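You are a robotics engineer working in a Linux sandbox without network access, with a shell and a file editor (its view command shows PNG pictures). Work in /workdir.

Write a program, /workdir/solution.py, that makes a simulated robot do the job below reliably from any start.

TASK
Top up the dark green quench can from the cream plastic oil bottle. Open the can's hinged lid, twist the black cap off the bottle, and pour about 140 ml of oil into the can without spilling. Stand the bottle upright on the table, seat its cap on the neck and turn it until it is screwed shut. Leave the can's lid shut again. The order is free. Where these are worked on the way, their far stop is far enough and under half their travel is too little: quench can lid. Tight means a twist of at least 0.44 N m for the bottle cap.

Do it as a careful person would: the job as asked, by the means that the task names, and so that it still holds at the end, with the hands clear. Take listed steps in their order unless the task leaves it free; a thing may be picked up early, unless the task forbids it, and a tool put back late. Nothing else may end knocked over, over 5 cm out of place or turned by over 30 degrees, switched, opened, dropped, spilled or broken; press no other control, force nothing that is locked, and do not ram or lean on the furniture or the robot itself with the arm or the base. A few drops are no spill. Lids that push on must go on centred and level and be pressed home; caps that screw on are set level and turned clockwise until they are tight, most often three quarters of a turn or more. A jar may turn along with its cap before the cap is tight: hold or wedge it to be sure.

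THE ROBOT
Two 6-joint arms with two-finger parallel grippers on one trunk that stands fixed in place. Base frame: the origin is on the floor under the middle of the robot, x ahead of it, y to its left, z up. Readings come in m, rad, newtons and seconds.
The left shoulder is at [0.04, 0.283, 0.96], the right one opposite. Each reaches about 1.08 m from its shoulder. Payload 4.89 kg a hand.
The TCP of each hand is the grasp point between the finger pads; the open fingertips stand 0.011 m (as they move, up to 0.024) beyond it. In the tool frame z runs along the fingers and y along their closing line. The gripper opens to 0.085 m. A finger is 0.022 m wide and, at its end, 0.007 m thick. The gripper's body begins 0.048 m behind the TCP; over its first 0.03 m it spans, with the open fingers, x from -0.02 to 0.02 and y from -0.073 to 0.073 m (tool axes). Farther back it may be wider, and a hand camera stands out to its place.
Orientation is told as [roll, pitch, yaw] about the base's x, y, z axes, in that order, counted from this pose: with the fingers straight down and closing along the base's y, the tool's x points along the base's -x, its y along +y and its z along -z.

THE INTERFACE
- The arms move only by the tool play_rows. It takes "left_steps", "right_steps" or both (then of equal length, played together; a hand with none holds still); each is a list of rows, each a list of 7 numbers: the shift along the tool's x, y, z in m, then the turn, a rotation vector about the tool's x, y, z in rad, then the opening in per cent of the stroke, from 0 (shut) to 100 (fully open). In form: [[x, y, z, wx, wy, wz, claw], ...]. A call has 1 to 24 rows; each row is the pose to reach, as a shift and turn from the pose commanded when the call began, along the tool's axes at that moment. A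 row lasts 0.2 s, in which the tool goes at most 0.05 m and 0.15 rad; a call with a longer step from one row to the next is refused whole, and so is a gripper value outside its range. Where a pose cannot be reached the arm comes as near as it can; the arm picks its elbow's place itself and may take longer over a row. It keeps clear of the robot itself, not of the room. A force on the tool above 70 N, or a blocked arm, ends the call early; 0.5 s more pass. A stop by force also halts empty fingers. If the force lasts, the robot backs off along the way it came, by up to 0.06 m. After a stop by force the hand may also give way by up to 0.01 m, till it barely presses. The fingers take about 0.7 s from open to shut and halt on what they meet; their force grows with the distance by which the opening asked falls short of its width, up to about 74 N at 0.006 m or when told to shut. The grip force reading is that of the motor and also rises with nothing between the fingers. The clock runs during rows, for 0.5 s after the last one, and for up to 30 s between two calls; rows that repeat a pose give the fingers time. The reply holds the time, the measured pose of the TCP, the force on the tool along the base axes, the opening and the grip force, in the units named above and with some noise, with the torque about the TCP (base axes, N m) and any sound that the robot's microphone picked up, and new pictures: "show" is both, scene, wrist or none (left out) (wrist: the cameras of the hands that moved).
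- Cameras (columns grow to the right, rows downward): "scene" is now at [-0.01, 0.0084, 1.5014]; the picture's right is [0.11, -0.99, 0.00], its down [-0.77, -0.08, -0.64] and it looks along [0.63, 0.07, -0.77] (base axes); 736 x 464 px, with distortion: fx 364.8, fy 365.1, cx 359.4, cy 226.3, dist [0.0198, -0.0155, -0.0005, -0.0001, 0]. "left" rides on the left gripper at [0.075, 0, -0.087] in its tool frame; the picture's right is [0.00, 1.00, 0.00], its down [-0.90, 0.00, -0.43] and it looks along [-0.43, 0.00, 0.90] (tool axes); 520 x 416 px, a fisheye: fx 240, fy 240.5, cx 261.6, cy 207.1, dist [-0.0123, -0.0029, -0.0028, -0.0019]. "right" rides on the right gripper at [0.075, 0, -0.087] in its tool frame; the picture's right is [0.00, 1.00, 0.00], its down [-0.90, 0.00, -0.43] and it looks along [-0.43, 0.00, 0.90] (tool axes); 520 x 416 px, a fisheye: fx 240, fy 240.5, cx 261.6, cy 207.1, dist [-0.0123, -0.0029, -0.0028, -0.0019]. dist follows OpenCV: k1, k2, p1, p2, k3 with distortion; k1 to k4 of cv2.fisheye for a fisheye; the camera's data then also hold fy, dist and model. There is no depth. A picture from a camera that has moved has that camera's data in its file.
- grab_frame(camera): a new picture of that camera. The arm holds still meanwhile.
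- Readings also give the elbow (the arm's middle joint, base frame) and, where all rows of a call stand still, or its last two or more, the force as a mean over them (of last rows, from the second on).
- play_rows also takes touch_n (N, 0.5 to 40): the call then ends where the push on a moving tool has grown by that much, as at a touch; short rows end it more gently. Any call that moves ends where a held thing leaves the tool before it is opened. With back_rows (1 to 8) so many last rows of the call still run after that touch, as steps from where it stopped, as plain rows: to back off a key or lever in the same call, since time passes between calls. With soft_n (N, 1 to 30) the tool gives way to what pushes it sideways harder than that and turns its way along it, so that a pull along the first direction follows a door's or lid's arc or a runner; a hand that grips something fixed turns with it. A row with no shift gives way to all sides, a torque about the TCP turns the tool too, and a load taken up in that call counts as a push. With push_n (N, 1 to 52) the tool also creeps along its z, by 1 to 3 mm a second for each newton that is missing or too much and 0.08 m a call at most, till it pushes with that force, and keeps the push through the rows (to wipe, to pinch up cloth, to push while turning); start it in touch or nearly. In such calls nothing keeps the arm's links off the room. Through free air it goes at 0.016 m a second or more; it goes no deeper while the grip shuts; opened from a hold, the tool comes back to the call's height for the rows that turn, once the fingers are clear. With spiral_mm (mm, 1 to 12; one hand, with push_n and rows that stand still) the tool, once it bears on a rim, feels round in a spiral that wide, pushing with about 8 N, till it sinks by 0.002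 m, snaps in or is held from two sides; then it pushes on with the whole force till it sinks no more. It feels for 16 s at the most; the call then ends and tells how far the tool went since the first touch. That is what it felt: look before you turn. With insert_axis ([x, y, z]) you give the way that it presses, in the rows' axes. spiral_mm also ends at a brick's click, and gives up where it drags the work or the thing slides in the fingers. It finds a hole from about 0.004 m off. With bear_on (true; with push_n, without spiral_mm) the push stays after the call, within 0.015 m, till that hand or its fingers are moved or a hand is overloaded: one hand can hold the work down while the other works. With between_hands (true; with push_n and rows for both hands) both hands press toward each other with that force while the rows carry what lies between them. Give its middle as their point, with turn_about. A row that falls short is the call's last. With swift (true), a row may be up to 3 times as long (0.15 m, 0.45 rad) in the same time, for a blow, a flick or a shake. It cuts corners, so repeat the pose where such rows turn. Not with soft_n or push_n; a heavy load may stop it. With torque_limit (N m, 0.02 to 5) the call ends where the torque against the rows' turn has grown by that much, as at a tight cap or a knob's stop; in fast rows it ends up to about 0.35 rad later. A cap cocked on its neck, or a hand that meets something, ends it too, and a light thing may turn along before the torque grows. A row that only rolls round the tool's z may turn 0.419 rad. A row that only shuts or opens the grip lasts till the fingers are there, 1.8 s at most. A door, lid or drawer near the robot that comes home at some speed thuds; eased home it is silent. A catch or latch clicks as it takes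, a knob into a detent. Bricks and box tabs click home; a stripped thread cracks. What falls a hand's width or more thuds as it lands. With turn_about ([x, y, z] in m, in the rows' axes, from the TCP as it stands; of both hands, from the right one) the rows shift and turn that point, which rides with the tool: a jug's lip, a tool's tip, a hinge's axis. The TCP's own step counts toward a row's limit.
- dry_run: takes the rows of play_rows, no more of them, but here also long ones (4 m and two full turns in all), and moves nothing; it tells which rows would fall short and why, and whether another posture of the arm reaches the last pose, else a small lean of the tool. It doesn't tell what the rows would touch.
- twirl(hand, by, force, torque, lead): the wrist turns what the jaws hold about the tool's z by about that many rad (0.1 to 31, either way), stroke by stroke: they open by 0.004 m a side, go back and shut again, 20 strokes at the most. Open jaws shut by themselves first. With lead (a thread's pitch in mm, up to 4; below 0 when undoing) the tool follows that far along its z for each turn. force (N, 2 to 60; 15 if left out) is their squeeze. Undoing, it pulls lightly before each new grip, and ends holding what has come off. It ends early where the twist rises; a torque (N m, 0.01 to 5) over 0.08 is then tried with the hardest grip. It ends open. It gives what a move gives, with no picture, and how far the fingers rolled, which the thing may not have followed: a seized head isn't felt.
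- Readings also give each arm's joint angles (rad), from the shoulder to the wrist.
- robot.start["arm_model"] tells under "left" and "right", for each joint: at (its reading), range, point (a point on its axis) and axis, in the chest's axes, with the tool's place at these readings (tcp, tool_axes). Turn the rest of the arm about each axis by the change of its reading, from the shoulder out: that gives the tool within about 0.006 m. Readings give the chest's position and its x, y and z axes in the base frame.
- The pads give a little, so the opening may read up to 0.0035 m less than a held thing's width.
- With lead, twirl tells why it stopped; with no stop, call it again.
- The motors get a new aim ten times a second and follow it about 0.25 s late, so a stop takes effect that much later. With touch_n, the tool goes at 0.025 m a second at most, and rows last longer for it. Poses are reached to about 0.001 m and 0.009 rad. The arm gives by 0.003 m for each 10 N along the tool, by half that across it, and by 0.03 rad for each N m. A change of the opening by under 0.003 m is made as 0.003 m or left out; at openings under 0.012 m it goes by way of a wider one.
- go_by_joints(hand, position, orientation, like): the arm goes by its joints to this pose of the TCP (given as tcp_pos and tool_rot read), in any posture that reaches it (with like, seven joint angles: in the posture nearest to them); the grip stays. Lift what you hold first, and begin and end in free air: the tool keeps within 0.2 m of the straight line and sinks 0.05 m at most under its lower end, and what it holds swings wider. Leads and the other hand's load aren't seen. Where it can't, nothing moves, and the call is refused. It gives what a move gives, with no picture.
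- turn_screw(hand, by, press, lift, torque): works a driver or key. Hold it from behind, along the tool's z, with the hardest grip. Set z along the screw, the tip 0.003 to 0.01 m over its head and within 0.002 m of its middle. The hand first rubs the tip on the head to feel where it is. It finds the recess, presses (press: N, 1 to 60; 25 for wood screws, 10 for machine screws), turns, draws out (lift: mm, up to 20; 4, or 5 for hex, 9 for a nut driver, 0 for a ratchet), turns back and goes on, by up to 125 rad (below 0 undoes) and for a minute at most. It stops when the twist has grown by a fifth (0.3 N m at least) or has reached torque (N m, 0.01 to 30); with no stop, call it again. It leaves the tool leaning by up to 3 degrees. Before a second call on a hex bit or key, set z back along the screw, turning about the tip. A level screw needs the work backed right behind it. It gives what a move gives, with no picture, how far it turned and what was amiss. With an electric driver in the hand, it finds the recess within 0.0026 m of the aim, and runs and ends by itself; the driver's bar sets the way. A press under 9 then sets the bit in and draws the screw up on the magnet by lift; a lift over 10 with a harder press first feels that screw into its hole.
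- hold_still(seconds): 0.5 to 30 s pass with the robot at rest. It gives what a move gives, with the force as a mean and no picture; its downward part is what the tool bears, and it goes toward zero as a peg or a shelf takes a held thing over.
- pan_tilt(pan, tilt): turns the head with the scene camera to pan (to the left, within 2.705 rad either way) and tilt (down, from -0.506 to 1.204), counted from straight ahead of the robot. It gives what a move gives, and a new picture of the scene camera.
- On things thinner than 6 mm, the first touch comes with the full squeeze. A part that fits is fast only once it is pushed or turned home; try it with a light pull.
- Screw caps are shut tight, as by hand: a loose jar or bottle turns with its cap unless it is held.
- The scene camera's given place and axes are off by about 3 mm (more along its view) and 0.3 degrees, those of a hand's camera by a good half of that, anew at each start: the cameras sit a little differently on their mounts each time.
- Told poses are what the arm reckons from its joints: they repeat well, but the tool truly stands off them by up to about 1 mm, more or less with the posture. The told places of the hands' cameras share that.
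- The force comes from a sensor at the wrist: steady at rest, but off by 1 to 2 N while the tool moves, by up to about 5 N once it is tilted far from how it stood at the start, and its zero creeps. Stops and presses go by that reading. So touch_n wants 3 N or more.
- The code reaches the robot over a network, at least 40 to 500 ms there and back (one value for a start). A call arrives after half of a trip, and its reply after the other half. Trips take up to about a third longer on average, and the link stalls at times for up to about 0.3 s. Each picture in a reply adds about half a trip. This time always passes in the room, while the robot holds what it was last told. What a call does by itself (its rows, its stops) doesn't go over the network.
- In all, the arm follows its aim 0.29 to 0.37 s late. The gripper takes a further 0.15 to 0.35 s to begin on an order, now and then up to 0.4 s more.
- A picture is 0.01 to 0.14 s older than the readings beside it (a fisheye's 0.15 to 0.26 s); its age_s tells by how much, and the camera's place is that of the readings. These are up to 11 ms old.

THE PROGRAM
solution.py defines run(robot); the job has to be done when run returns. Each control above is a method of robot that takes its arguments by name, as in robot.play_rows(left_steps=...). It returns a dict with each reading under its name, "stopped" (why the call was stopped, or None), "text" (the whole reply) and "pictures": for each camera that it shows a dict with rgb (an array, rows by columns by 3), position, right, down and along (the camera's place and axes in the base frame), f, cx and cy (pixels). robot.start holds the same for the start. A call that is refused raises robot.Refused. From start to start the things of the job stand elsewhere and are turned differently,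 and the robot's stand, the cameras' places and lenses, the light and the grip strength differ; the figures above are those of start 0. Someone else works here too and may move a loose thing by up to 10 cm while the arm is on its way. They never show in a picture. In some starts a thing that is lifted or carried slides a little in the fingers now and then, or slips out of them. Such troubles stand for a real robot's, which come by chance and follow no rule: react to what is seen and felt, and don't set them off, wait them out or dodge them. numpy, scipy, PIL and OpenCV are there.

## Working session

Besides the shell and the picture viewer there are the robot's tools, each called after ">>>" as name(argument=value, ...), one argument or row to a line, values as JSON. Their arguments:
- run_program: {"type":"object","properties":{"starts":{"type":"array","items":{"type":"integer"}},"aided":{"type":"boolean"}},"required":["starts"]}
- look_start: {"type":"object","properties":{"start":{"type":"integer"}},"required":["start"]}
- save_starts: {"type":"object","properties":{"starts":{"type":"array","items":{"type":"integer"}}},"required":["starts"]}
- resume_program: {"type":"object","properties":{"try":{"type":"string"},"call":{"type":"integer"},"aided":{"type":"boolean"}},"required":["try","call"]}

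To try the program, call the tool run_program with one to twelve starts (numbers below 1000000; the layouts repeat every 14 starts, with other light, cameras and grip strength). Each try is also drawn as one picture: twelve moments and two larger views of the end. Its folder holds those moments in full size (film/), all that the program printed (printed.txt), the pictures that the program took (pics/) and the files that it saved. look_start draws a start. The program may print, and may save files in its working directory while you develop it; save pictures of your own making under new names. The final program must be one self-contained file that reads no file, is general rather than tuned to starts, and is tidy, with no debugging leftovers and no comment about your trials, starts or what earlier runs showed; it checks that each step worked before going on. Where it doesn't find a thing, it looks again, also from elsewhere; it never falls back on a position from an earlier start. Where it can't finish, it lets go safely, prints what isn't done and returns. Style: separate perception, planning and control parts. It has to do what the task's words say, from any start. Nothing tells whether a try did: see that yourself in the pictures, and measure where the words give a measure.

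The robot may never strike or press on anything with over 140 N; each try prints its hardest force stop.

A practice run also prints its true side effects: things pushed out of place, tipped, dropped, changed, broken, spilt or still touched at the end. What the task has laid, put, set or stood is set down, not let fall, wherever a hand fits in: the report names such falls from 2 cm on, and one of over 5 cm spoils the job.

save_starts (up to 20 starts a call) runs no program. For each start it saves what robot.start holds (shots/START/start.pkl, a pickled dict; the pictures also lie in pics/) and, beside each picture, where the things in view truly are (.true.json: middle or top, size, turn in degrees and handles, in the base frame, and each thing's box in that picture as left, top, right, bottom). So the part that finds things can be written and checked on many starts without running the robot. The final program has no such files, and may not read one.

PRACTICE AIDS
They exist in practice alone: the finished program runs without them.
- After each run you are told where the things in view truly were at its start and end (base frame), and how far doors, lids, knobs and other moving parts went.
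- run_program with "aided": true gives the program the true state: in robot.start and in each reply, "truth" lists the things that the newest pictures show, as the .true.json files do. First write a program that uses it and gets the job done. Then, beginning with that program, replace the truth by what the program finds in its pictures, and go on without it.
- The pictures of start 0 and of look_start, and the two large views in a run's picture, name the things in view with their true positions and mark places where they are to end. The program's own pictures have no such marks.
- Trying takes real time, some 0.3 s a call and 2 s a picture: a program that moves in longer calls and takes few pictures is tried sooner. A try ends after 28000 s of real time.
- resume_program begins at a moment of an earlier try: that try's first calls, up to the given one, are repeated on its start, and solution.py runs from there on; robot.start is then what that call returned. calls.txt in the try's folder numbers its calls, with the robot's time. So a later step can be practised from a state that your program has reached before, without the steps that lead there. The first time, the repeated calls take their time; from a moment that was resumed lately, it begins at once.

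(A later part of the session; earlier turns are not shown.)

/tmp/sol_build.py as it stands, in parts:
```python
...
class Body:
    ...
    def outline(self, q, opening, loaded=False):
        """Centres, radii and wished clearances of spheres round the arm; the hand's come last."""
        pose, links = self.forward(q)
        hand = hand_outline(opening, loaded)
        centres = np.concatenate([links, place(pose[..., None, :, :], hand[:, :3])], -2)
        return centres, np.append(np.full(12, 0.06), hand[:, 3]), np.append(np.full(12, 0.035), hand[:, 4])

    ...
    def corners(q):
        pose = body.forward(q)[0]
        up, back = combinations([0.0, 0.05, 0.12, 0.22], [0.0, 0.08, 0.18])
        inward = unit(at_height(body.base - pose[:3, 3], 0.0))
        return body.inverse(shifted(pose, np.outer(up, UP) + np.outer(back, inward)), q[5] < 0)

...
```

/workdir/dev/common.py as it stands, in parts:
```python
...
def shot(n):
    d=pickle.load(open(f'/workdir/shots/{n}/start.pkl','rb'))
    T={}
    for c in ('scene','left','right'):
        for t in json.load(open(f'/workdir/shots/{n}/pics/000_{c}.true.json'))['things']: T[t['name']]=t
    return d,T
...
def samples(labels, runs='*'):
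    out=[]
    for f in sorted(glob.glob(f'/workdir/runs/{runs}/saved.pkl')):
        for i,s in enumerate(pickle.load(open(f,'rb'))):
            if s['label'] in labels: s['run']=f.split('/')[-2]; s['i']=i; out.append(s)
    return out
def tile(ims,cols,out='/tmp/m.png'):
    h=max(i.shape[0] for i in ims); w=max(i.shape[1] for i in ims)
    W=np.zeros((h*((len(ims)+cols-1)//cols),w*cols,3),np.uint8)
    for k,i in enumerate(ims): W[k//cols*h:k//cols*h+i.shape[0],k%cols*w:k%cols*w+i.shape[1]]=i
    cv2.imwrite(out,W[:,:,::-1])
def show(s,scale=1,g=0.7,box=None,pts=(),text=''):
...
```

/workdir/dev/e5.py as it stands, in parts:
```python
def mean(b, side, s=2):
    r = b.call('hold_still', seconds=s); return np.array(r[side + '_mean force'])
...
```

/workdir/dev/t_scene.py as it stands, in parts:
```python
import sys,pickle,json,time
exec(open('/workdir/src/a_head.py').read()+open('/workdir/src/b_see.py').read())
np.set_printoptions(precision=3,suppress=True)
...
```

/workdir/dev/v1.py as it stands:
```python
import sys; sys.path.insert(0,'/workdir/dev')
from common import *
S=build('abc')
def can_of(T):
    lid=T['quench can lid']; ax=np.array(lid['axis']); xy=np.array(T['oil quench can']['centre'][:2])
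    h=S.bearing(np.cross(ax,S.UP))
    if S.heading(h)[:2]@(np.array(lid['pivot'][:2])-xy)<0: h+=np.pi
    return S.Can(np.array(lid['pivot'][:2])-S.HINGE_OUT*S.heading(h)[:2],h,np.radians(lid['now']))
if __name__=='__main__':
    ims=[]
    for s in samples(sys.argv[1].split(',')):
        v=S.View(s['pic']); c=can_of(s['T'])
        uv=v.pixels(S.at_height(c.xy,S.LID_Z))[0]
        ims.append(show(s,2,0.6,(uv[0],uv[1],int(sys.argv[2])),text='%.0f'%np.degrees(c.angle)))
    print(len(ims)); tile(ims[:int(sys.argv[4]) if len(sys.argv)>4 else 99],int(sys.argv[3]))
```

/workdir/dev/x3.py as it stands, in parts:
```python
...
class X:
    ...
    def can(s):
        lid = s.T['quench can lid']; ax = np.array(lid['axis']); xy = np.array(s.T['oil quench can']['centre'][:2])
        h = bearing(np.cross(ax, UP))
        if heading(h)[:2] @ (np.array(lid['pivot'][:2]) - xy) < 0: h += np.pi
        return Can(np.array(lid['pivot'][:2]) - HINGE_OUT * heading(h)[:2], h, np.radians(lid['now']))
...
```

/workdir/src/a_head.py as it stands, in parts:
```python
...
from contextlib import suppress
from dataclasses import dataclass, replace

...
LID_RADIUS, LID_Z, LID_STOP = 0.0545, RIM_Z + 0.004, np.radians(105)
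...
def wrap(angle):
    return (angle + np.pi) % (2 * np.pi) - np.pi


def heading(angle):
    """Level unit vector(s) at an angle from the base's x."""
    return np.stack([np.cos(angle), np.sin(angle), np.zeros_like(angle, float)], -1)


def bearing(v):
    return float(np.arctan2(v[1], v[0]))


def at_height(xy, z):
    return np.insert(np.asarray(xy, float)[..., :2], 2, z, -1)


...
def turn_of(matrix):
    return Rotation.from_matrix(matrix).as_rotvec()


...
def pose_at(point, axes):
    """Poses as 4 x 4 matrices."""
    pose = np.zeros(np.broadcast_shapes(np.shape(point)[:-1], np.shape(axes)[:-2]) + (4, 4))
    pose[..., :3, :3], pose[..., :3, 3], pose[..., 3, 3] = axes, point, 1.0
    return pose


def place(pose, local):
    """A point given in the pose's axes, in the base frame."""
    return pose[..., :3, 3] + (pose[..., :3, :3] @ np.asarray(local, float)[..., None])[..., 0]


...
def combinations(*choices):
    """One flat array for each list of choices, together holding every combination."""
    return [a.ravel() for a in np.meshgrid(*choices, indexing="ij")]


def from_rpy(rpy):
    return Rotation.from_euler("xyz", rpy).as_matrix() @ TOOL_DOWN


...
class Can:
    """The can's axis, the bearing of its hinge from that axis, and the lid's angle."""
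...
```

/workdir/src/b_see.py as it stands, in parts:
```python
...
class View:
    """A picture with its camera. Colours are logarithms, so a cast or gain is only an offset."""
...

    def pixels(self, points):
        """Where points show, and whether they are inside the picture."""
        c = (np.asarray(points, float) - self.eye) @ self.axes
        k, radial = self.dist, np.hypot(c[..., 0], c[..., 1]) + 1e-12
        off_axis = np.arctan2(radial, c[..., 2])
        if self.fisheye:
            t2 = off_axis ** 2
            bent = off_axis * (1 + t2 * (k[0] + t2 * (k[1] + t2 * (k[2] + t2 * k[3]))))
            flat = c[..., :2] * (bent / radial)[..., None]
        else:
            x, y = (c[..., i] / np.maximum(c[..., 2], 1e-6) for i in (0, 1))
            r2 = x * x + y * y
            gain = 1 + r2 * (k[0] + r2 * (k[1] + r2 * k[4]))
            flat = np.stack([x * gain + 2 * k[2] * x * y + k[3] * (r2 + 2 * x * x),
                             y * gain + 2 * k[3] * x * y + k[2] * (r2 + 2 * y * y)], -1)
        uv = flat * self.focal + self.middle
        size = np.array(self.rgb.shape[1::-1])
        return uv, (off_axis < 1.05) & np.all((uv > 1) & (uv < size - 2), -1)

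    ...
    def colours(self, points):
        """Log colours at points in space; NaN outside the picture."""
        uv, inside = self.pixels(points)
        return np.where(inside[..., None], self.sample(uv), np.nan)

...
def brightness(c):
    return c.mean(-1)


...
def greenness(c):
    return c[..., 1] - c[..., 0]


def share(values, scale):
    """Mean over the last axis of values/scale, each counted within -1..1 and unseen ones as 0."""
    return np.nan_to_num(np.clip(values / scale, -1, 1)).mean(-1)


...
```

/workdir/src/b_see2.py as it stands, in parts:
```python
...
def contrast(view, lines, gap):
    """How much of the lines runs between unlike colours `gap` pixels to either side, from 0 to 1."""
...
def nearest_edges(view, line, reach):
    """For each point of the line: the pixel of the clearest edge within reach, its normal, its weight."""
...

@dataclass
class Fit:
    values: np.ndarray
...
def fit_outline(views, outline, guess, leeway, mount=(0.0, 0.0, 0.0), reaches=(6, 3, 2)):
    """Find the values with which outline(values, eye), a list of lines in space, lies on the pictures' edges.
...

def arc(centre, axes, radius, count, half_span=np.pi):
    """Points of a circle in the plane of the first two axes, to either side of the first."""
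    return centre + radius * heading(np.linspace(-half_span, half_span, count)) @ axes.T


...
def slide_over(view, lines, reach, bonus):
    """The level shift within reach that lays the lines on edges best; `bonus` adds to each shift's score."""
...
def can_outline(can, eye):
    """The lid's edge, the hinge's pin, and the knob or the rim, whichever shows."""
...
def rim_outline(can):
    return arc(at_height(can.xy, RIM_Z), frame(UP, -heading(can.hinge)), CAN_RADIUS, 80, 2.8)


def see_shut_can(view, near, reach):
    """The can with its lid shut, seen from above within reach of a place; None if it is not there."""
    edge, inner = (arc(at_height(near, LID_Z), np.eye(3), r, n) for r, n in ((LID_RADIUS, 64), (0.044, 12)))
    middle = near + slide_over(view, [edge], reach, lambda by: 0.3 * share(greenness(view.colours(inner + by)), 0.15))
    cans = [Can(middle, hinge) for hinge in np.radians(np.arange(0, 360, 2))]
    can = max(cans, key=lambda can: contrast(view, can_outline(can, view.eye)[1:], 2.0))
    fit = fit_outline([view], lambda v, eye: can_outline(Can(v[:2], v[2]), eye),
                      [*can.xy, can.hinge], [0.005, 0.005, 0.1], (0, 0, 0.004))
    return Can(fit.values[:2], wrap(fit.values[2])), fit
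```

View /tmp/m.png

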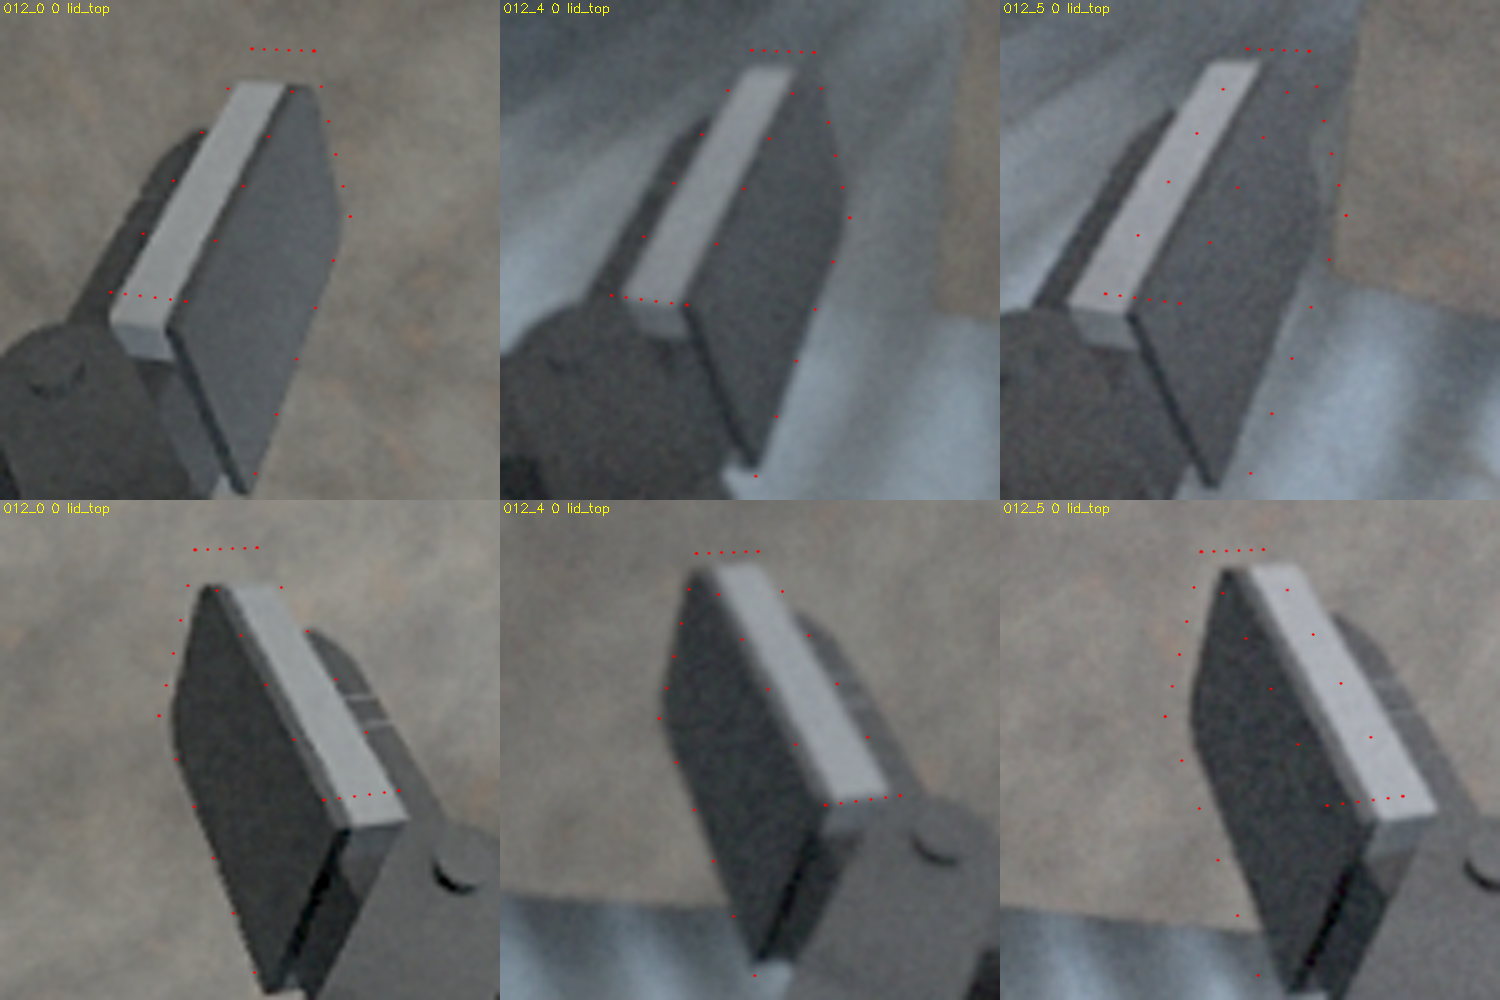

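```bash
cd /workdir && cat >> src/b_see2.py <<'EOF'


def segment(a, b, count):
    """Points along a straight edge, short of its corners."""
    return np.add(a, np.outer(np.linspace(0.15, 0.85, count), np.subtract(b, a)))


def finger_outline(hand, width):
    """The light strip on each finger, then the far edges of its pad."""
    lines = []
    for side in (-1, 1):
        inner, outer, pad = (side * (width / 2 + d) for d in (PAD[0], PAD[1], PAD[2]))
        tip, root = PAD[3], PAD[4]
        a, b, c, d = ((0.011, y, z) for y, z in ((inner, root), (inner, tip), (outer, tip), (outer, root)))
        e, f, g = (0.011, pad, tip), (-0.011, pad, tip), (-0.011, pad, root)
        lines += [place(hand, segment(*edge)) for edge in
                  ((a, b, 12), (d, c, 12), (b, c, 4), (a, d, 4), (e, f, 6), (f, g, 10))]
    return lines


def see_mount(view, hand, width):
    """How far a hand's camera sits from its told place, judged by the open fingers."""
    lines = finger_outline(hand, width)
    inner, outer = (np.concatenate(lines[k::6]) for k in (0, 1))
    mounts = np.column_stack(combinations(*[np.arange(-0.006, 0.0061, 0.001)] * 2, np.arange(-0.014, 0.0141, 0.002)))
    shifts = (mounts @ view.axes.T)[:, None]
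    strip, pad = (brightness(view.colours(outer + k * (inner - outer) - shifts)) for k in (0.5, 1.5))
    rough = mounts[np.argmax(share(strip - pad, 0.5) + 2 * contrast(view, [line - shifts for line in lines], 1.5))]
    fit = fit_outline([view.remounted(rough)], lambda *_: lines, [], [], np.full(3, 0.003), (3, 2, 2))
    return rough + fit.mount, fit.support
PAD=[0.001,0.007,0.0,0.009,-0.027]
EOF
python - <<'EOF'
s=open('/workdir/src/b_see.py').read()
s=s.replace('''    def pixels(self, points):''','''    def remounted(self, mount):
        """This view with the camera shifted along its own axes."""
        view = copy(self)
        view.eye = self.eye + self.axes @ mount
        return view

    def pixels(self, points):''')
open('/workdir/src/b_see.py','w').write(s)
s=open('/workdir/src/a_head.py').read()
s=s.replace("from dataclasses","from copy import copy\nfrom dataclasses")
open('/workdir/src/a_head.py','w').write(s)
EOF
cat > dev/cal_fing.py <<'EOF'
import sys; sys.path.insert(0,'/workdir/dev')
from common import *
from v1 import S, can_of
np.set_printoptions(precision=2,suppress=True,linewidth=200)
D=[]
for n in range(0,74,2):
    d,T=shot(n)
    for side in ('left','right'):
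        D.append((S.View(d['pictures'][side]),S.pose_at(d[side+'_tcp_pos'],S.from_rpy(d[side+'_tool_rot'])),d[side+'_grip_width']))
for it in range(3):
    base=np.array(S.PAD); R=[]; M=[]
    for v,h,w in D:
        S.PAD=base
        m,sup=S.see_mount(v,h,w)
        def ol(p,eye):
            S.PAD=p; return S.finger_outline(h,w)
        F=S.fit_outline([v.remounted(m)],ol,base,[.001]*5,(.002,.002,.002),(3,2))
        R.append(F.values); M.append([*m*1000,sup,F.support])
    M=np.array(M); S.PAD=np.median(R,0); print(S.PAD*1000,'mean',M.mean(0),'std',M.std(0),'min',M.min(0))
EOF
time python dev/cal_fing.py
```

```text
[  6.69  13.03   4.23  11.55 -27.4 ] mean [ 0.31  0.47 -0.49  0.87  0.98] std [1.16 1.44 2.   0.04 0.03] min [-3.06 -3.14 -4.73  0.76  0.9 ]
[  6.98  13.29   4.4   11.71 -27.47] mean [  0.34  -3.36 -11.25   0.99   0.99] std [1.24 1.57 2.2  0.02 0.02] min [ -3.19  -7.31 -15.76   0.94   0.94]
[  7.16  13.5    4.53  11.79 -27.49] mean [  0.34  -3.52 -11.74   0.98   0.99] std [1.24 1.58 2.22 0.02 0.02] min [ -3.22  -7.47 -16.25   0.94   0.94]
real	0m51.700s
user	0m50.951s
sys	0m0.384s
```

```bash
cd /workdir && python - <<'EOF'
s=open('/workdir/src/b_see2.py').read()
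s=s.replace("(0.011, y, z) for","(PAD[5], y, z) for").replace("(0.011, pad, tip), (-0.011, pad, tip), (-0.011, pad, root)","(PAD[5], pad, tip), (PAD[6], pad, tip), (PAD[6], pad, root)").replace("PAD=[0.001,0.007,0.0,0.009,-0.027]","PAD=[0.001,0.007,0.0,0.009,-0.027,0.011,-0.011]")
open('/workdir/src/b_see2.py','w').write(s)
EOF
cat > dev/cal_fing.py <<'EOF'
import sys; sys.path.insert(0,'/workdir/dev')
from common import *
from v1 import S, can_of
np.set_printoptions(precision=2,suppress=True,linewidth=200)
D=[]
for n in range(0,74):
    d,T=shot(n)
    for side in ('left','right'):
        D.append((S.View(d['pictures'][side]),S.pose_at(d[side+'_tcp_pos'],S.from_rpy(d[side+'_tool_rot'])),d[side+'_grip_width']))
M=np.array([S.see_mount(*d)[0] for d in D]); print(M.mean(0)*1000,M.std(0)*1000)
for it in range(4):
    base=np.array(S.PAD); R=[]; M=M-M.mean(0); N=[]
    for (v,h,w),m in zip(D,M):
        def ol(p,eye):
            S.PAD=p; return S.finger_outline(h,w)
        F=S.fit_outline([v.remounted(m)],ol,base,[.001]*7,(0,0,0),(3,2)); R.append(F.values)
    S.PAD=np.median(R,0)
    for k,((v,h,w),m) in enumerate(zip(D,M)):
        F=S.fit_outline([v.remounted(m)],lambda *_:S.finger_outline(h,w),[],[],(.003,)*3,(3,2)); M[k]=m+F.mount; N.append(F.support)
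    print(S.PAD*1000,'mean',M.mean(0)*1000,'std',M.std(0)*1000,'sup',np.mean(N),np.min(N))
for s in samples(['lid_top']):
    v=S.View(s['pic']); c=can_of(s['T']); t=time.time()
    m,sup=S.see_mount(v,s['pose'],s['width']); t=time.time()-t
    d,_=shot(int(s['run'].split('start')[1])); side=s['side']
    m0,sup0=S.see_mount(S.View(d['pictures'][side]),S.pose_at(d[side+'_tcp_pos'],S.from_rpy(d[side+'_tool_rot'])),d[side+'_grip_width'])
    f0,F0=S.see_shut_can(v,c.xy,0.02); f,F=S.see_shut_can(v.remounted(m),c.xy,0.02)
    print(s['run'],m*1000,round(sup,2),m0*1000,'raw',(f0.xy-c.xy)*1000,F0.mount[2:]*1000,'cal',(f.xy-c.xy)*1000,F.mount[2:]*1000,'hinge %.1f sup %.2f t %.1f'%(np.degrees(S.wrap(f.hinge-c.hinge)),F.support,t))
EOF
time python dev/cal_fing.py
```

```text
[ 0.21  0.65 -0.43] [1.3  1.38 2.14]
[  1.47   7.14  -0.82   8.89 -25.95  10.92  -8.54] mean [ 0.2   0.01 -0.  ] std [1.3  1.39 2.14] sup 0.9853919956648841 0.9166666666666666
[  1.55   7.17  -0.9    8.86 -25.9   10.89  -8.44] mean [ 0.2  -0.01  0.  ] std [1.3  1.4  2.14] sup 0.9863085194657142 0.9166666666666666
[  1.55   7.18  -0.92   8.85 -25.92  10.88  -8.41] mean [ 0.2  -0.   -0.01] std [1.3  1.4  2.14] sup 0.9857439746577485 0.9263157894736842
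[  1.56   7.18  -0.92   8.84 -25.92  10.89  -8.39] mean [ 0.2  -0.01 -0.01] std [1.3  1.39 2.14] sup 0.986098111689517 0.9166666666666666
011_start1 [-0.97  0.42 -0.63] 0.99 [ 0.24 -0.28 -0.75] raw [-1.23 -0.45] [-0.6] cal [-0.17 -0.32] [0.13] hinge -0.2 sup 0.98 t 0.1
012_start0 [-0.2  -1.8   2.07] 1.0 [-0.51 -1.97  1.78] raw [1.49 0.85] [2.87] cal [-0.01 -0.21] [0.45] hinge 0.3 sup 0.99 t 0.1
012_start2 [ 0.2   1.19 -0.82] 1.0 [ 1.18  0.07 -0.85] raw [ 1.21 -1.62] [-0.59] cal [ 0.63 -0.54] [0.45] hinge 0.1 sup 0.99 t 0.1
012_start3 [ 1.82  1.12 -2.45] 1.0 [ 1.71 -0.33 -3.14] raw [ 2.23 -1.39] [-2.42] cal [ 0.16 -0.81] [0.26] hinge -0.0 sup 0.99 t 0.1
012_start4 [-0.   -0.45 -1.2 ] 0.98 [ 0.17 -0.89 -0.87] raw [ 0.02 -0.8 ] [-0.5] cal [-0.41 -0.87] [0.69] hinge 0.0 sup 0.97 t 0.1
012_start5 [0.15 0.85 6.53] 0.99 [0.43 1.05 7.25] raw [-1.48 -0.13] [7.12] cal [-0.66  0.2 ] [0.78] hinge -0.5 sup 0.96 t 0.1
012_start6 [ 1.12  2.11 -2.99] 0.91 [ 1.97  0.49 -3.83] raw [ 2.23 -0.2 ] [-4.85] cal [-0.11  0.38] [-1.47] hinge -0.7 sup 0.95 t 0.2
012_start7 [ 1.45 -0.65 -2.12] 0.98 [ 0.12 -0.63 -1.89] raw [2.   0.01] [-1.68] cal [ 0.71 -0.93] [0.3] hinge -0.3 sup 0.95 t 0.2
012_start8 [-1.94  1.72  6.16] 1.0 [-2.14  1.72  5.88] raw [-2.    0.48] [6.15] cal [ 0.22 -0.94] [0.43] hinge -0.0 sup 0.95 t 0.2
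014_start12 [ 0.82  1.55 -1.28] 0.98 [ 1.39  1.08 -1.63] raw [-0.43 -2.21] [-2.15] cal [ 0.15 -0.54] [-0.59] hinge 0.1 sup 0.99 t 0.2
014_start9 [ 1.52 -0.85  3.83] 0.94 [ 0.   -0.08  3.52] raw [1.7  2.53] [3.78] cal [1.52 0.8 ] [-0.23] hinge -0.0 sup 0.99 t 0.1
real	1m40.453s
user	1m39.131s
sys	0m0.807s
```

```bash
cd /workdir && sed -i 's/^PAD=.*/PAD=[0.00156,0.00718,-0.00092,0.00884,-0.0259,0.0109,-0.0084]/' src/b_see2.py && python - <<'EOF'
import sys; sys.path.insert(0,'/workdir/dev')
from common import *
from v1 import S, can_of
np.set_printoptions(precision=2,suppress=True,linewidth=200)
for run in ['012_start3','012_start7','012_start2']:
    d,_=shot(int(run.split('start')[1]))
    ss=[dict(label='start',side=k,pic=d['pictures'][k],pose=S.pose_at(d[k+'_tcp_pos'],S.from_rpy(d[k+'_tool_rot'])),width=d[k+'_grip_width']) for k in ('left','right')]
    for s in sorted(ss+samples(['lid_top','open_top','open_top_after','bottle_standoff','bottle_left','cap_top','knob_standoff'],run),key=lambda s:s['side']):
        v=S.View(s['pic']); P=s['pose']; m,sup=S.see_mount(v,P,s['width'])
        print(run,s['side'],s['label'].ljust(16),s['width'],'eye',P[:3,:3].T@(v.eye-P[:3,3])*1000,'rot',S.turn_of(P[:3,:3].T@v.axes)*1000,'mount',m*1000,round(sup,2), s['pic']['cx'])
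print({k:v for k,v in s['pic'].items() if k!='rgb'})
EOF
```

```text
012_start3 left start            0.0853 eye [ 76.27  -1.03 -86.95] rot [-345.44 -350.86 1542.38] mount [2.36 0.29 1.24] 0.94 261.6
012_start3 left cap_top          0.0605 eye [ 74.49  -1.65 -86.65] rot [-348.59 -350.08 1542.52] mount [ 2.78  1.94 -6.98] 0.97 261.6
012_start3 left cap_top          0.0605 eye [ 76.39  -0.35 -86.7 ] rot [-346.46 -349.2  1544.29] mount [ 1.67  3.83 -6.19] 1.0 261.6
012_start3 right start            0.0853 eye [ 74.2  -0.3 -87.6] rot [-345.45 -349.68 1543.17] mount [ 1.71 -0.35 -3.11] 0.95 261.6
012_start3 right lid_top          0.0853 eye [ 75.79  -0.75 -87.33] rot [-348.59 -345.9  1544.87] mount [ 1.82  1.11 -2.45] 1.0 261.6
012_start3 right knob_standoff    0.0472 eye [ 74.25  -0.57 -87.42] rot [-346.32 -349.32 1542.31] mount [  1.85   4.3  -12.65] 0.86 261.6
012_start3 right open_top         0.0853 eye [ 75.74  -0.72 -87.38] rot [-348.97 -345.01 1544.36] mount [ 1.65  1.1  -2.44] 1.0 261.6
012_start3 right bottle_standoff  0.0853 eye [ 75.05   0.55 -86.57] rot [-352.22 -349.03 1541.33] mount [ 0.32  0.43 -3.55] 1.0 261.6
012_start3 right bottle_left      0.0853 eye [ 75.01   0.58 -86.89] rot [-352.8  -348.49 1542.13] mount [ 0.23  0.3  -3.19] 1.0 261.6
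012_start3 right open_top_after   0.0853 eye [ 75.69  -0.72 -87.25] rot [-349.34 -346.79 1543.36] mount [ 1.69  1.   -2.41] 0.99 261.6
012_start7 left start            0.0853 eye [ 74.27  -1.33 -86.95] rot [-349.   -349.99 1543.13] mount [ 0.91 -1.09  1.58] 1.0 261.6
012_start7 left cap_top          0.0605 eye [ 73.98   0.32 -86.75] rot [-349.48 -349.44 1545.58] mount [-0.66  2.13 -6.16] 1.0 261.6
012_start7 left cap_top          0.0605 eye [ 74.76  -1.36 -86.95] rot [-350.04 -349.6  1542.84] mount [ 0.8   2.7  -5.67] 1.0 261.6
012_start7 right start            0.0853 eye [ 74.6   0.7 -87.5] rot [-348.85 -349.59 1544.58] mount [ 0.12 -0.67 -1.86] 1.0 261.6
012_start7 right lid_top          0.0853 eye [ 74.32  -0.54 -87.23] rot [-347.23 -348.9  1545.17] mount [ 1.45 -0.66 -2.11] 0.98 261.6
012_start7 right knob_standoff    0.0472 eye [ 75.86  -0.61 -87.25] rot [-349.9  -349.36 1543.96] mount [  1.31   4.81 -10.16] 0.79 261.6
012_start7 right open_top         0.0853 eye [ 74.33  -0.52 -87.95] rot [-347.51 -348.05 1542.78] mount [ 1.19 -0.91 -1.38] 0.99 261.6
012_start7 right bottle_standoff  0.0853 eye [ 75.18  -0.19 -86.55] rot [-350.31 -347.27 1542.31] mount [ 0.62  0.38 -2.44] 0.99 261.6
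012_start7 right bottle_left      0.0853 eye [ 75.11  -0.37 -86.6 ] rot [-350.62 -346.72 1543.15] mount [ 0.82  0.32 -2.41] 0.99 261.6
012_start7 right open_top_after   0.0853 eye [ 74.38  -0.5  -87.21] rot [-348.43 -349.61 1543.51] mount [ 1.27 -0.7  -2.03] 0.99 261.6
012_start7 right knob_standoff    0.0472 eye [ 75.65  -0.1  -87.36] rot [-349.43 -348.88 1544.72] mount [  0.84   4.67 -10.17] 0.81 261.6
012_start2 left start            0.0852 eye [ 76.7   0.1 -87. ] rot [-347.7  -348.43 1541.07] mount [ 0.52  2.56 -2.35] 0.99 261.6
012_start2 left cap_top          0.0604 eye [ 75.81  -1.25 -86.97] rot [-348.48 -349.56 1540.85] mount [  1.95   5.07 -10.14] 0.99 261.6
012_start2 left cap_top          0.0604 eye [ 76.69   0.71 -86.79] rot [-348.62 -350.12 1540.48] mount [-0.01  5.82 -9.9 ] 1.0 261.6
012_start2 right start            0.0852 eye [ 74.83  -0.65 -87.55] rot [-346.96 -348.21 1541.92] mount [ 1.19  0.05 -0.85] 0.97 261.6
012_start2 right lid_top          0.0852 eye [ 75.96   0.32 -86.91] rot [-348.59 -348.52 1542.16] mount [ 0.19  1.18 -0.82] 1.0 261.6
012_start2 right knob_standoff    0.0472 eye [ 74.42  -0.7  -87.15] rot [-349.16 -348.91 1541.1 ] mount [  1.18   4.14 -10.73] 0.79 261.6
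012_start2 right open_top         0.0852 eye [ 76.17  -0.13 -87.02] rot [-348.3  -348.84 1542.23] mount [ 0.69  1.39 -0.55] 0.99 261.6
012_start2 right bottle_standoff  0.0852 eye [ 74.95   0.68 -86.9 ] rot [-349.53 -348.86 1540.37] mount [-0.32  0.25 -1.21] 1.0 261.6
012_start2 right bottle_left      0.0852 eye [ 75.14   0.88 -87.39] rot [-349.46 -349.09 1542.38] mount [-0.36  0.18 -0.57] 1.0 261.6
012_start2 right open_top_after   0.0852 eye [ 76.06  -0.18 -87.2 ] rot [-349.37 -347.99 1541.95] mount [ 0.62  1.19 -0.38] 0.99 261.6
012_start2 right knob_standoff    0.0472 eye [ 74.57  -0.95 -87.25] rot [-349.82 -349.17 1542.02] mount [  1.45   4.27 -10.49] 0.86 261.6
{'position': array([ 0.62, -0.09,  1.19]), 'right': array([ 0.34,  0.94, -0.  ]), 'down': array([ 0.79, -0.29,  0.54]), 'along': array([ 0.51, -0.19, -0.84]), 'f': 240.0, 'cx': 261.6, 'cy': 207.1, 'fy': 240.5, 'dist': array([-0.01, -0.  , -0.  , -0.  ]), 'model': 'fisheye', 'age_s': 0.213}
```

```bash
cd /workdir && python - <<'EOF'
s=open('/workdir/src/b_see.py').read()
old=s[s.index("    def remounted("):s.index("    def pixels(")]
s=s.replace(old,'''    def seen_from(self, eye):
        view = copy(self)
        view.eye = eye
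        return view

''')
open('/workdir/src/b_see.py','w').write(s)
s=open('/workdir/src/b_see2.py').read()
s=s[:s.index("def segment(")]
old=s[s.index("@dataclass\nclass Fit"):s.index("def arc(")]
s=s.replace(old,'''def fit_outline(view, outline, guess, leeway, reaches=(6, 3, 2)):
    """The values, within about `leeway` of the guess, that lay outline(values) on the picture's edges.

    An outline is a list of lines in space. Also returns the share of it that has an edge within a pixel.
    """
    def misses(steps):
        return np.sum((view.pixels(np.concatenate(outline(guess + steps * leeway)))[0] - edges) * normals, -1)

    guess, leeway, steps = np.asarray(guess, float), np.asarray(leeway, float), np.zeros(len(guess))
    for reach in reaches:
        found = [nearest_edges(view, line, reach) for line in outline(guess + steps * leeway)]
        edges, normals, weights = (np.concatenate(part) for part in zip(*found))
        steps = least_squares(lambda steps: np.append(weights * misses(steps), steps / 2), steps,
                              loss="cauchy", f_scale=reach / 4, max_nfev=12).x
    return guess + steps * leeway, np.sum((np.abs(misses(steps)) < 1) & (weights > 0.5)) / max(np.sum(weights > 0), 20)


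''')
s=s[:s.index("def see_shut_can")]
s+='''def segment(a, b, count):
    """Points along a straight edge, short of its corners."""
    return np.add(a, np.outer(np.linspace(0.15, 0.85, count), np.subtract(b, a)))


def finger_outline(hand):
    """The light strip on each of the fully open fingers, and the far edges of its pad."""
    lines, tip, root = [], 0.0088, -0.0259
    for side in (-1, 1):
        inner, outer, pad = side * np.array([0.0441, 0.0497, 0.0416])
        a, b, c, d = ((0.0109, y, z) for y, z in ((inner, root), (inner, tip), (outer, tip), (outer, root)))
        e, f, g = (0.0109, pad, tip), (-0.0084, pad, tip), (-0.0084, pad, root)
        lines += [place(hand, segment(*edge)) for edge in
                  ((a, b, 12), (d, c, 12), (b, c, 4), (a, d, 4), (e, f, 6), (f, g, 10))]
    return lines


def see_mount(view, hand):
    """Where a hand's camera truly sits in the tool's axes, judged by the open fingers; None if unclear."""
    lines = finger_outline(hand)
    inner, outer = (np.concatenate(lines[k::6]) for k in (0, 1))
    ticks = np.arange(-7, 8) / 1000
    shifts = (np.column_stack(combinations(ticks, ticks, 2 * ticks)) @ view.axes.T)[:, None]
    strip, pad = (brightness(view.colours(outer + k * (inner - outer) + shifts)) for k in (0.5, 1.5))
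    rough = shifts[np.argmax(share(strip - pad, 0.5) + 2 * contrast(view, [line + shifts for line in lines], 1.5)), 0]
    shift, support = fit_outline(view, lambda by: [line + by for line in lines], rough, np.full(3, 0.003), (3, 2, 2))
    return place(np.linalg.inv(hand), view.eye - shift) if support > 0.8 else None


def fit_can(view, can):
    """The can near this guess, or None. A shut lid is taken to stay shut."""
    values, support = fit_outline(view, lambda v: can_outline(Can(v[:2], v[2], v[3]), view.eye),
                                  [*can.xy, can.hinge, can.angle], [0.005, 0.005, 0.1, 0.1 * (can.angle > 0)])
    LOG.append(support)
    return Can(values[:2], wrap(values[2]), values[3]) if support > 0.6 else None


def see_shut_can(view, near, reach):
    """The can with its lid shut, seen from above within reach of a place; None if it is not there."""
    edge, inner = (arc(at_height(near, LID_Z), np.eye(3), r, n) for r, n in ((LID_RADIUS, 64), (0.044, 12)))
    xy = near + slide_over(view, [edge], reach, lambda by: 0.3 * share(greenness(view.colours(inner + by)), 0.15))
    cans = [Can(xy, hinge) for hinge in np.radians(np.arange(0, 360, 2))]
    return fit_can(view, max(cans, key=lambda can: contrast(view, can_outline(can, view.eye)[1:], 2.0)))


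def see_open_can(view, can, reach):
    """The can with its lid open, within reach of where it was; None if it is not there."""
    xy = can.xy + slide_over(view, [rim_outline(can)], reach, lambda by: 0.0)
    cans = [Can(xy, can.hinge + by, angle) for by, angle in
            zip(*combinations(np.radians(np.arange(-30, 31, 3)), np.radians(np.arange(75, 106, 2))))]
    return fit_can(view, max(cans, key=lambda can: contrast(view, can_outline(can, view.eye)[:1], 3.0)))
LOG=[]
'''
open('/workdir/src/b_see2.py','w').write(s)
EOF
cat >> dev/v1.py <<'EOF'
_M={}
def mount(s):
    k=(s['run'],s['side'])
    if k not in _M:
        d,_=shot(int(s['run'].split('start')[1])); side=s['side']
        _M[k]=S.see_mount(S.View(d['pictures'][side]),S.pose_at(d[side+'_tcp_pos'],S.from_rpy(d[side+'_tool_rot'])))
    return _M[k]
def view(s):
    return S.View(s['pic']).seen_from(S.place(s['pose'],mount(s)))
np.set_printoptions(precision=1,suppress=True,linewidth=200)
EOF
cat > dev/t_can.py <<'EOF'
import sys; sys.path.insert(0,'/workdir/dev')
from common import *
from v1 import S, can_of, view
rng=np.random.default_rng(0); ims=[]
for s in samples(sys.argv[1].split(',')):
    v=view(s); c=can_of(s['T']); t=time.time()
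    near=c.xy+rng.uniform(-.02,.02,2)
    f=S.see_shut_can(v,near,0.1) if c.angle<.1 else S.see_open_can(v,S.Can(near,c.hinge+rng.normal()*.1),0.1)
    if f is None: print(s['run'],s['label'],'NONE',S.LOG[-1]); f=c
    else: print(s['run'],s['label'],(f.xy-c.xy)*1000,'hinge %.1f angle %.1f (%.0f)'%(np.degrees(S.wrap(f.hinge-c.hinge)),np.degrees(f.angle-c.angle),np.degrees(c.angle)),'knob',(f.knob-s['T']['quench can lid']['handles'][0])*1000,'sup %.2f t %.2f'%(S.LOG[-1],time.time()-t))
    uv=v.pixels(S.at_height(c.xy,S.LID_Z))[0]
    ims.append(show(s,1.7,0.6,(uv[0],uv[1],150),[(v.pixels(l)[0],(255,0,0)) for l in S.can_outline(f,v.eye)]))
tile(ims[::int(sys.argv[2])][:9],3)
EOF
python dev/t_can.py lid_top 1; python dev/t_can.py knob_standoff 1; python dev/t_can.py open_top,open_top_after 2
```

```text
011_start1 lid_top [-0.4 -0.1] hinge -0.2 angle 0.0 (-0) knob [-0.3  0.7  0. ] sup 0.97 t 0.35
012_start0 lid_top [-0.  -0.3] hinge 0.3 angle 0.0 (-0) knob [-0.7 -0.3  0. ] sup 0.99 t 0.35
012_start2 lid_top [ 0.6 -0.5] hinge 0.1 angle 0.0 (-0) knob [ 1.  -0.5  0. ] sup 1.00 t 0.32
012_start3 lid_top [-0.2 -0.8] hinge -0.0 angle 0.0 (-0) knob [-0.1 -0.2  0. ] sup 0.96 t 0.34
012_start4 lid_top [-0.7 -0.9] hinge -0.0 angle 0.0 (-0) knob [-0.7 -1.3  0. ] sup 0.97 t 0.33
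012_start5 lid_top [-0.8  0.3] hinge -0.6 angle 0.0 (-0) knob [-0.2 -0.4  0. ] sup 0.93 t 0.32
012_start6 lid_top [-0.7  0.3] hinge -0.7 angle 0.0 (-0) knob [-0.1 -0.5  0. ] sup 0.99 t 0.30
012_start7 lid_top [ 0.8 -1. ] hinge -0.3 angle 0.0 (-0) knob [ 0.1 -1.1  0. ] sup 0.95 t 0.31
012_start8 lid_top [ 0.2 -0.9] hinge 0.0 angle 0.0 (-0) knob [-0.2 -1.   0. ] sup 0.96 t 0.29
014_start12 lid_top [ 0.4 -0.5] hinge 0.2 angle 0.0 (-0) knob [ 0.7 -0.3  0. ] sup 0.99 t 0.27
014_start9 lid_top [1.5 0.9] hinge 0.0 angle 0.0 (-0) knob [ 1.5 -0.   0. ] sup 1.00 t 0.27
011_start1 knob_standoff [-0.4 -0.1] hinge 0.2 angle 0.0 (-0) knob [-0.6  0.6  0. ] sup 0.91 t 0.28
011_start1 knob_standoff [-0.  -0.1] hinge 0.1 angle 0.2 (105) knob [0.4 0.2 0. ] sup 0.66 t 0.25
012_start0 knob_standoff [ 0.6 -0.2] hinge 0.3 angle 0.0 (-0) knob [-0.1 -0.1  0. ] sup 0.92 t 0.27
012_start0 knob_standoff NONE 0.5921787709497207
012_start2 knob_standoff [-0.8  0. ] hinge 0.1 angle 0.0 (-0) knob [-0.3  0.   0. ] sup 0.85 t 0.25
012_start2 knob_standoff NONE 0.36363636363636365
012_start3 knob_standoff [-1.4 -0.7] hinge 0.0 angle 0.0 (-0) knob [-1.3 -0.2  0. ] sup 0.74 t 0.26
012_start4 knob_standoff [-0.8  0.1] hinge 0.2 angle 0.0 (-0) knob [-0.7 -0.3  0. ] sup 0.81 t 0.26
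012_start4 knob_standoff NONE 0.3181818181818182
012_start5 knob_standoff [-0.2 -0.1] hinge -0.2 angle 0.0 (-0) knob [ 0.2 -0.9  0. ] sup 0.91 t 0.28
012_start6 knob_standoff NONE 0.5748031496062992
012_start6 knob_standoff [-4.   3.6] hinge -0.1 angle 0.8 (105) knob [-2.7  2.4 -0.4] sup 0.78 t 0.27
012_start7 knob_standoff [1.3 0.2] hinge -0.4 angle 0.0 (-0) knob [0.5 0.1 0. ] sup 0.87 t 0.29
012_start7 knob_standoff NONE 0.4451219512195122
012_start8 knob_standoff [ 0.7 -1.3] hinge -0.1 angle 0.0 (-0) knob [ 0.5 -1.3  0. ] sup 0.90 t 0.29
012_start8 knob_standoff NONE 0.48520710059171596
014_start12 knob_standoff [-0.1  0.5] hinge 0.3 angle 0.0 (-0) knob [0.3 0.8 0. ] sup 0.82 t 0.34
014_start12 knob_standoff [0.4 0.6] hinge 0.2 angle 0.0 (-0) knob [0.7 0.8 0. ] sup 0.85 t 0.34
014_start12 knob_standoff [0.2 0.6] hinge 0.1 angle 0.0 (-0) knob [0.5 0.8 0. ] sup 0.85 t 0.34
014_start12 knob_standoff [0.  0.1] hinge 0.5 angle 0.0 (-0) knob [0.5 0.3 0. ] sup 0.83 t 0.34
014_start12 knob_standoff [-0.1  0.6] hinge 0.4 angle 0.0 (-0) knob [0.3 0.8 0. ] sup 0.84 t 0.32
014_start12 knob_standoff NONE 0.3026315789473684
014_start12 knob_standoff NONE 0.46296296296296297
014_start12 knob_standoff NONE 0.3006134969325153
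014_start12 knob_standoff NONE 0.31547619047619047
014_start9 knob_standoff [-0.  1.] hinge -0.3 angle 0.0 (-0) knob [-0.2 -0.   0. ] sup 0.88 t 0.31
014_start9 knob_standoff [-0.2  0.8] hinge -0.3 angle 0.0 (-0) knob [-0.4 -0.3  0. ] sup 0.88 t 0.29
014_start9 knob_standoff [-0.5  0.5] hinge -0.5 angle 0.0 (-0) knob [-0.7  0.4  0. ] sup 0.82 t 0.30
014_start9 knob_standoff [0.3 0.8] hinge -0.1 angle 0.0 (-0) knob [-0.3  0.4  0. ] sup 0.83 t 0.31
014_start9 knob_standoff [-0.1  0.5] hinge -0.2 angle 0.0 (-0) knob [-0.7  0.1  0. ] sup 0.80 t 0.32
014_start9 knob_standoff NONE 0.37748344370860926
014_start9 knob_standoff NONE 0.2891566265060241
014_start9 knob_standoff NONE 0.2147239263803681
014_start9 knob_standoff NONE 0.3253012048192771
011_start1 open_top [1.8 0.3] hinge -1.5 angle -1.6 (105) knob [-1.1  2.6  1.6] sup 0.65 t 0.29
011_start1 open_top_after NONE 0.5952380952380952
012_start0 open_top [-2.  -1.8] hinge 2.3 angle -1.7 (105) knob [0.6 2.2 1.6] sup 0.70 t 0.30
012_start0 open_top_after [1.5 0.7] hinge -1.3 angle -1.5 (105) knob [-1.8  1.7  1.5] sup 0.76 t 0.29
012_start2 open_top [1.6 0. ] hinge 0.7 angle -0.8 (105) knob [ 2.1 -1.9  0.9] sup 0.86 t 0.30
012_start2 open_top_after [ 1.7 -0.7] hinge 0.3 angle -0.7 (105) knob [ 2.2 -1.9  0.8] sup 0.87 t 0.29
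012_start3 open_top [-0.2 -2.9] hinge 2.0 angle -0.2 (105) knob [-0.7  0.3  0.4] sup 0.71 t 0.31
012_start3 open_top_after [-0.  -2.4] hinge 2.1 angle -0.2 (105) knob [-0.4  0.8  0.4] sup 0.68 t 0.30
012_start4 open_top [ 1.2 -2.7] hinge 0.6 angle -0.7 (105) knob [ 0.2 -3.6  0.8] sup 0.74 t 0.30
012_start4 open_top_after [ 1.4 -1.9] hinge 0.7 angle -0.9 (105) knob [ 0.2 -4.1  1. ] sup 0.74 t 0.31
012_start5 open_top NONE 0.5272727272727272
012_start6 open_top [-2.7 -0.6] hinge 1.8 angle 0.6 (105) knob [ 0.7  1.1 -0.3] sup 0.83 t 0.42
012_start6 open_top_after [-3.2  2.8] hinge -0.6 angle 2.5 (105) knob [-0.8 -0.5 -1.9] sup 0.77 t 0.35
012_start7 open_top [ 1.2 -2.2] hinge 1.6 angle -0.4 (98) knob [-0.8  0.4  0.4] sup 0.66 t 0.32
012_start7 open_top_after [ 1.3 -2.1] hinge 2.0 angle -0.1 (98) knob [-0.4  1.2  0.2] sup 0.69 t 0.31
012_start8 open_top [ 1.4 -1.4] hinge -1.9 angle -0.4 (105) knob [-2.6 -0.8  0.6] sup 0.67 t 0.33
012_start8 open_top_after [ 1.5 -1. ] hinge -1.9 angle -0.1 (105) knob [-2.4 -0.9  0.3] sup 0.63 t 0.34
```

View /tmp/m.png

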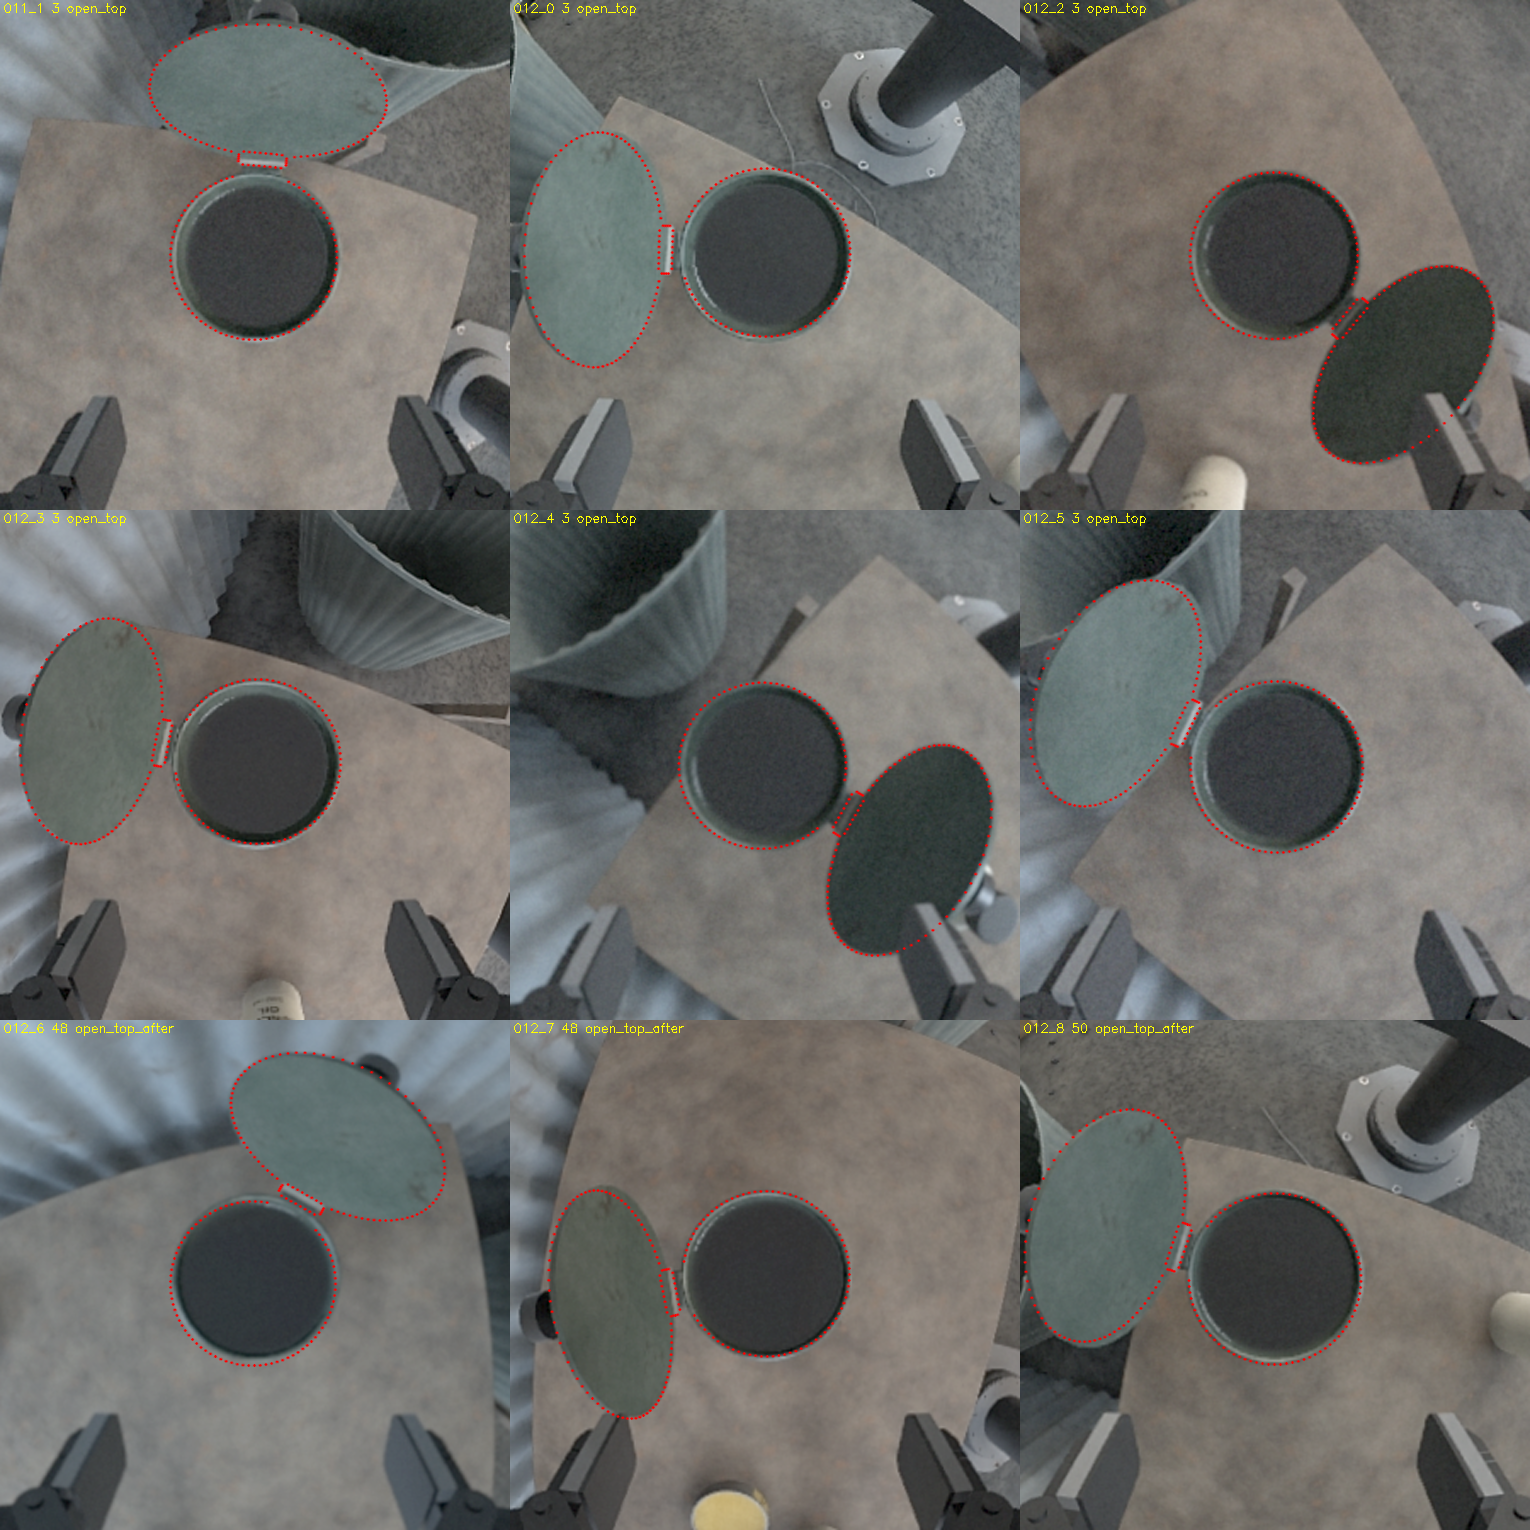

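```bash
cd /workdir && cat > dev/cal_rim.py <<'EOF'
import sys; sys.path.insert(0,'/workdir/dev')
from common import *
from v1 import S, can_of, view
rows=[]
for run in ['011_start1','012_start0','012_start3','012_start4','012_start7','012_start8']:
    c0=samples(['lid_top'],run)[0]; c=S.see_shut_can(view(c0),can_of(c0['T']).xy,0.02)
    for s in samples(['open_top'],run)+[p for p in samples(['pour'],run) if 44<p['tilt']<52][:1]:
        v=view(s); b=S.bearing(v.eye[:2]-c.xy)
        A=b+np.linspace(-np.pi,np.pi,720); R=np.arange(0.040,0.060,0.0002)
        P=S.at_height(c.xy,S.RIM_Z)+R[:,None,None]*S.heading(A)[None]
        uv,ins=v.pixels(P); im=cv2.remap(v.rgb,uv[...,0].astype('f4'),uv[...,1].astype('f4'),cv2.INTER_CUBIC)
        im=(255*(im/255.)**0.55).astype('u1'); 
        for r,col in ((.045,(255,255,0)),(.048,(255,0,0)),(.051,(0,255,255)),(.054,(255,255,0))): im[int(round((r-.04)/.0002)),::12]=col
        rows.append(im)
tile(rows,2); im=cv2.imread('/tmp/m.png'); cv2.imwrite('/tmp/m.png',cv2.resize(im,None,fx=1.1,fy=2))
EOF
python dev/cal_rim.py
```

```text
(no output)
```

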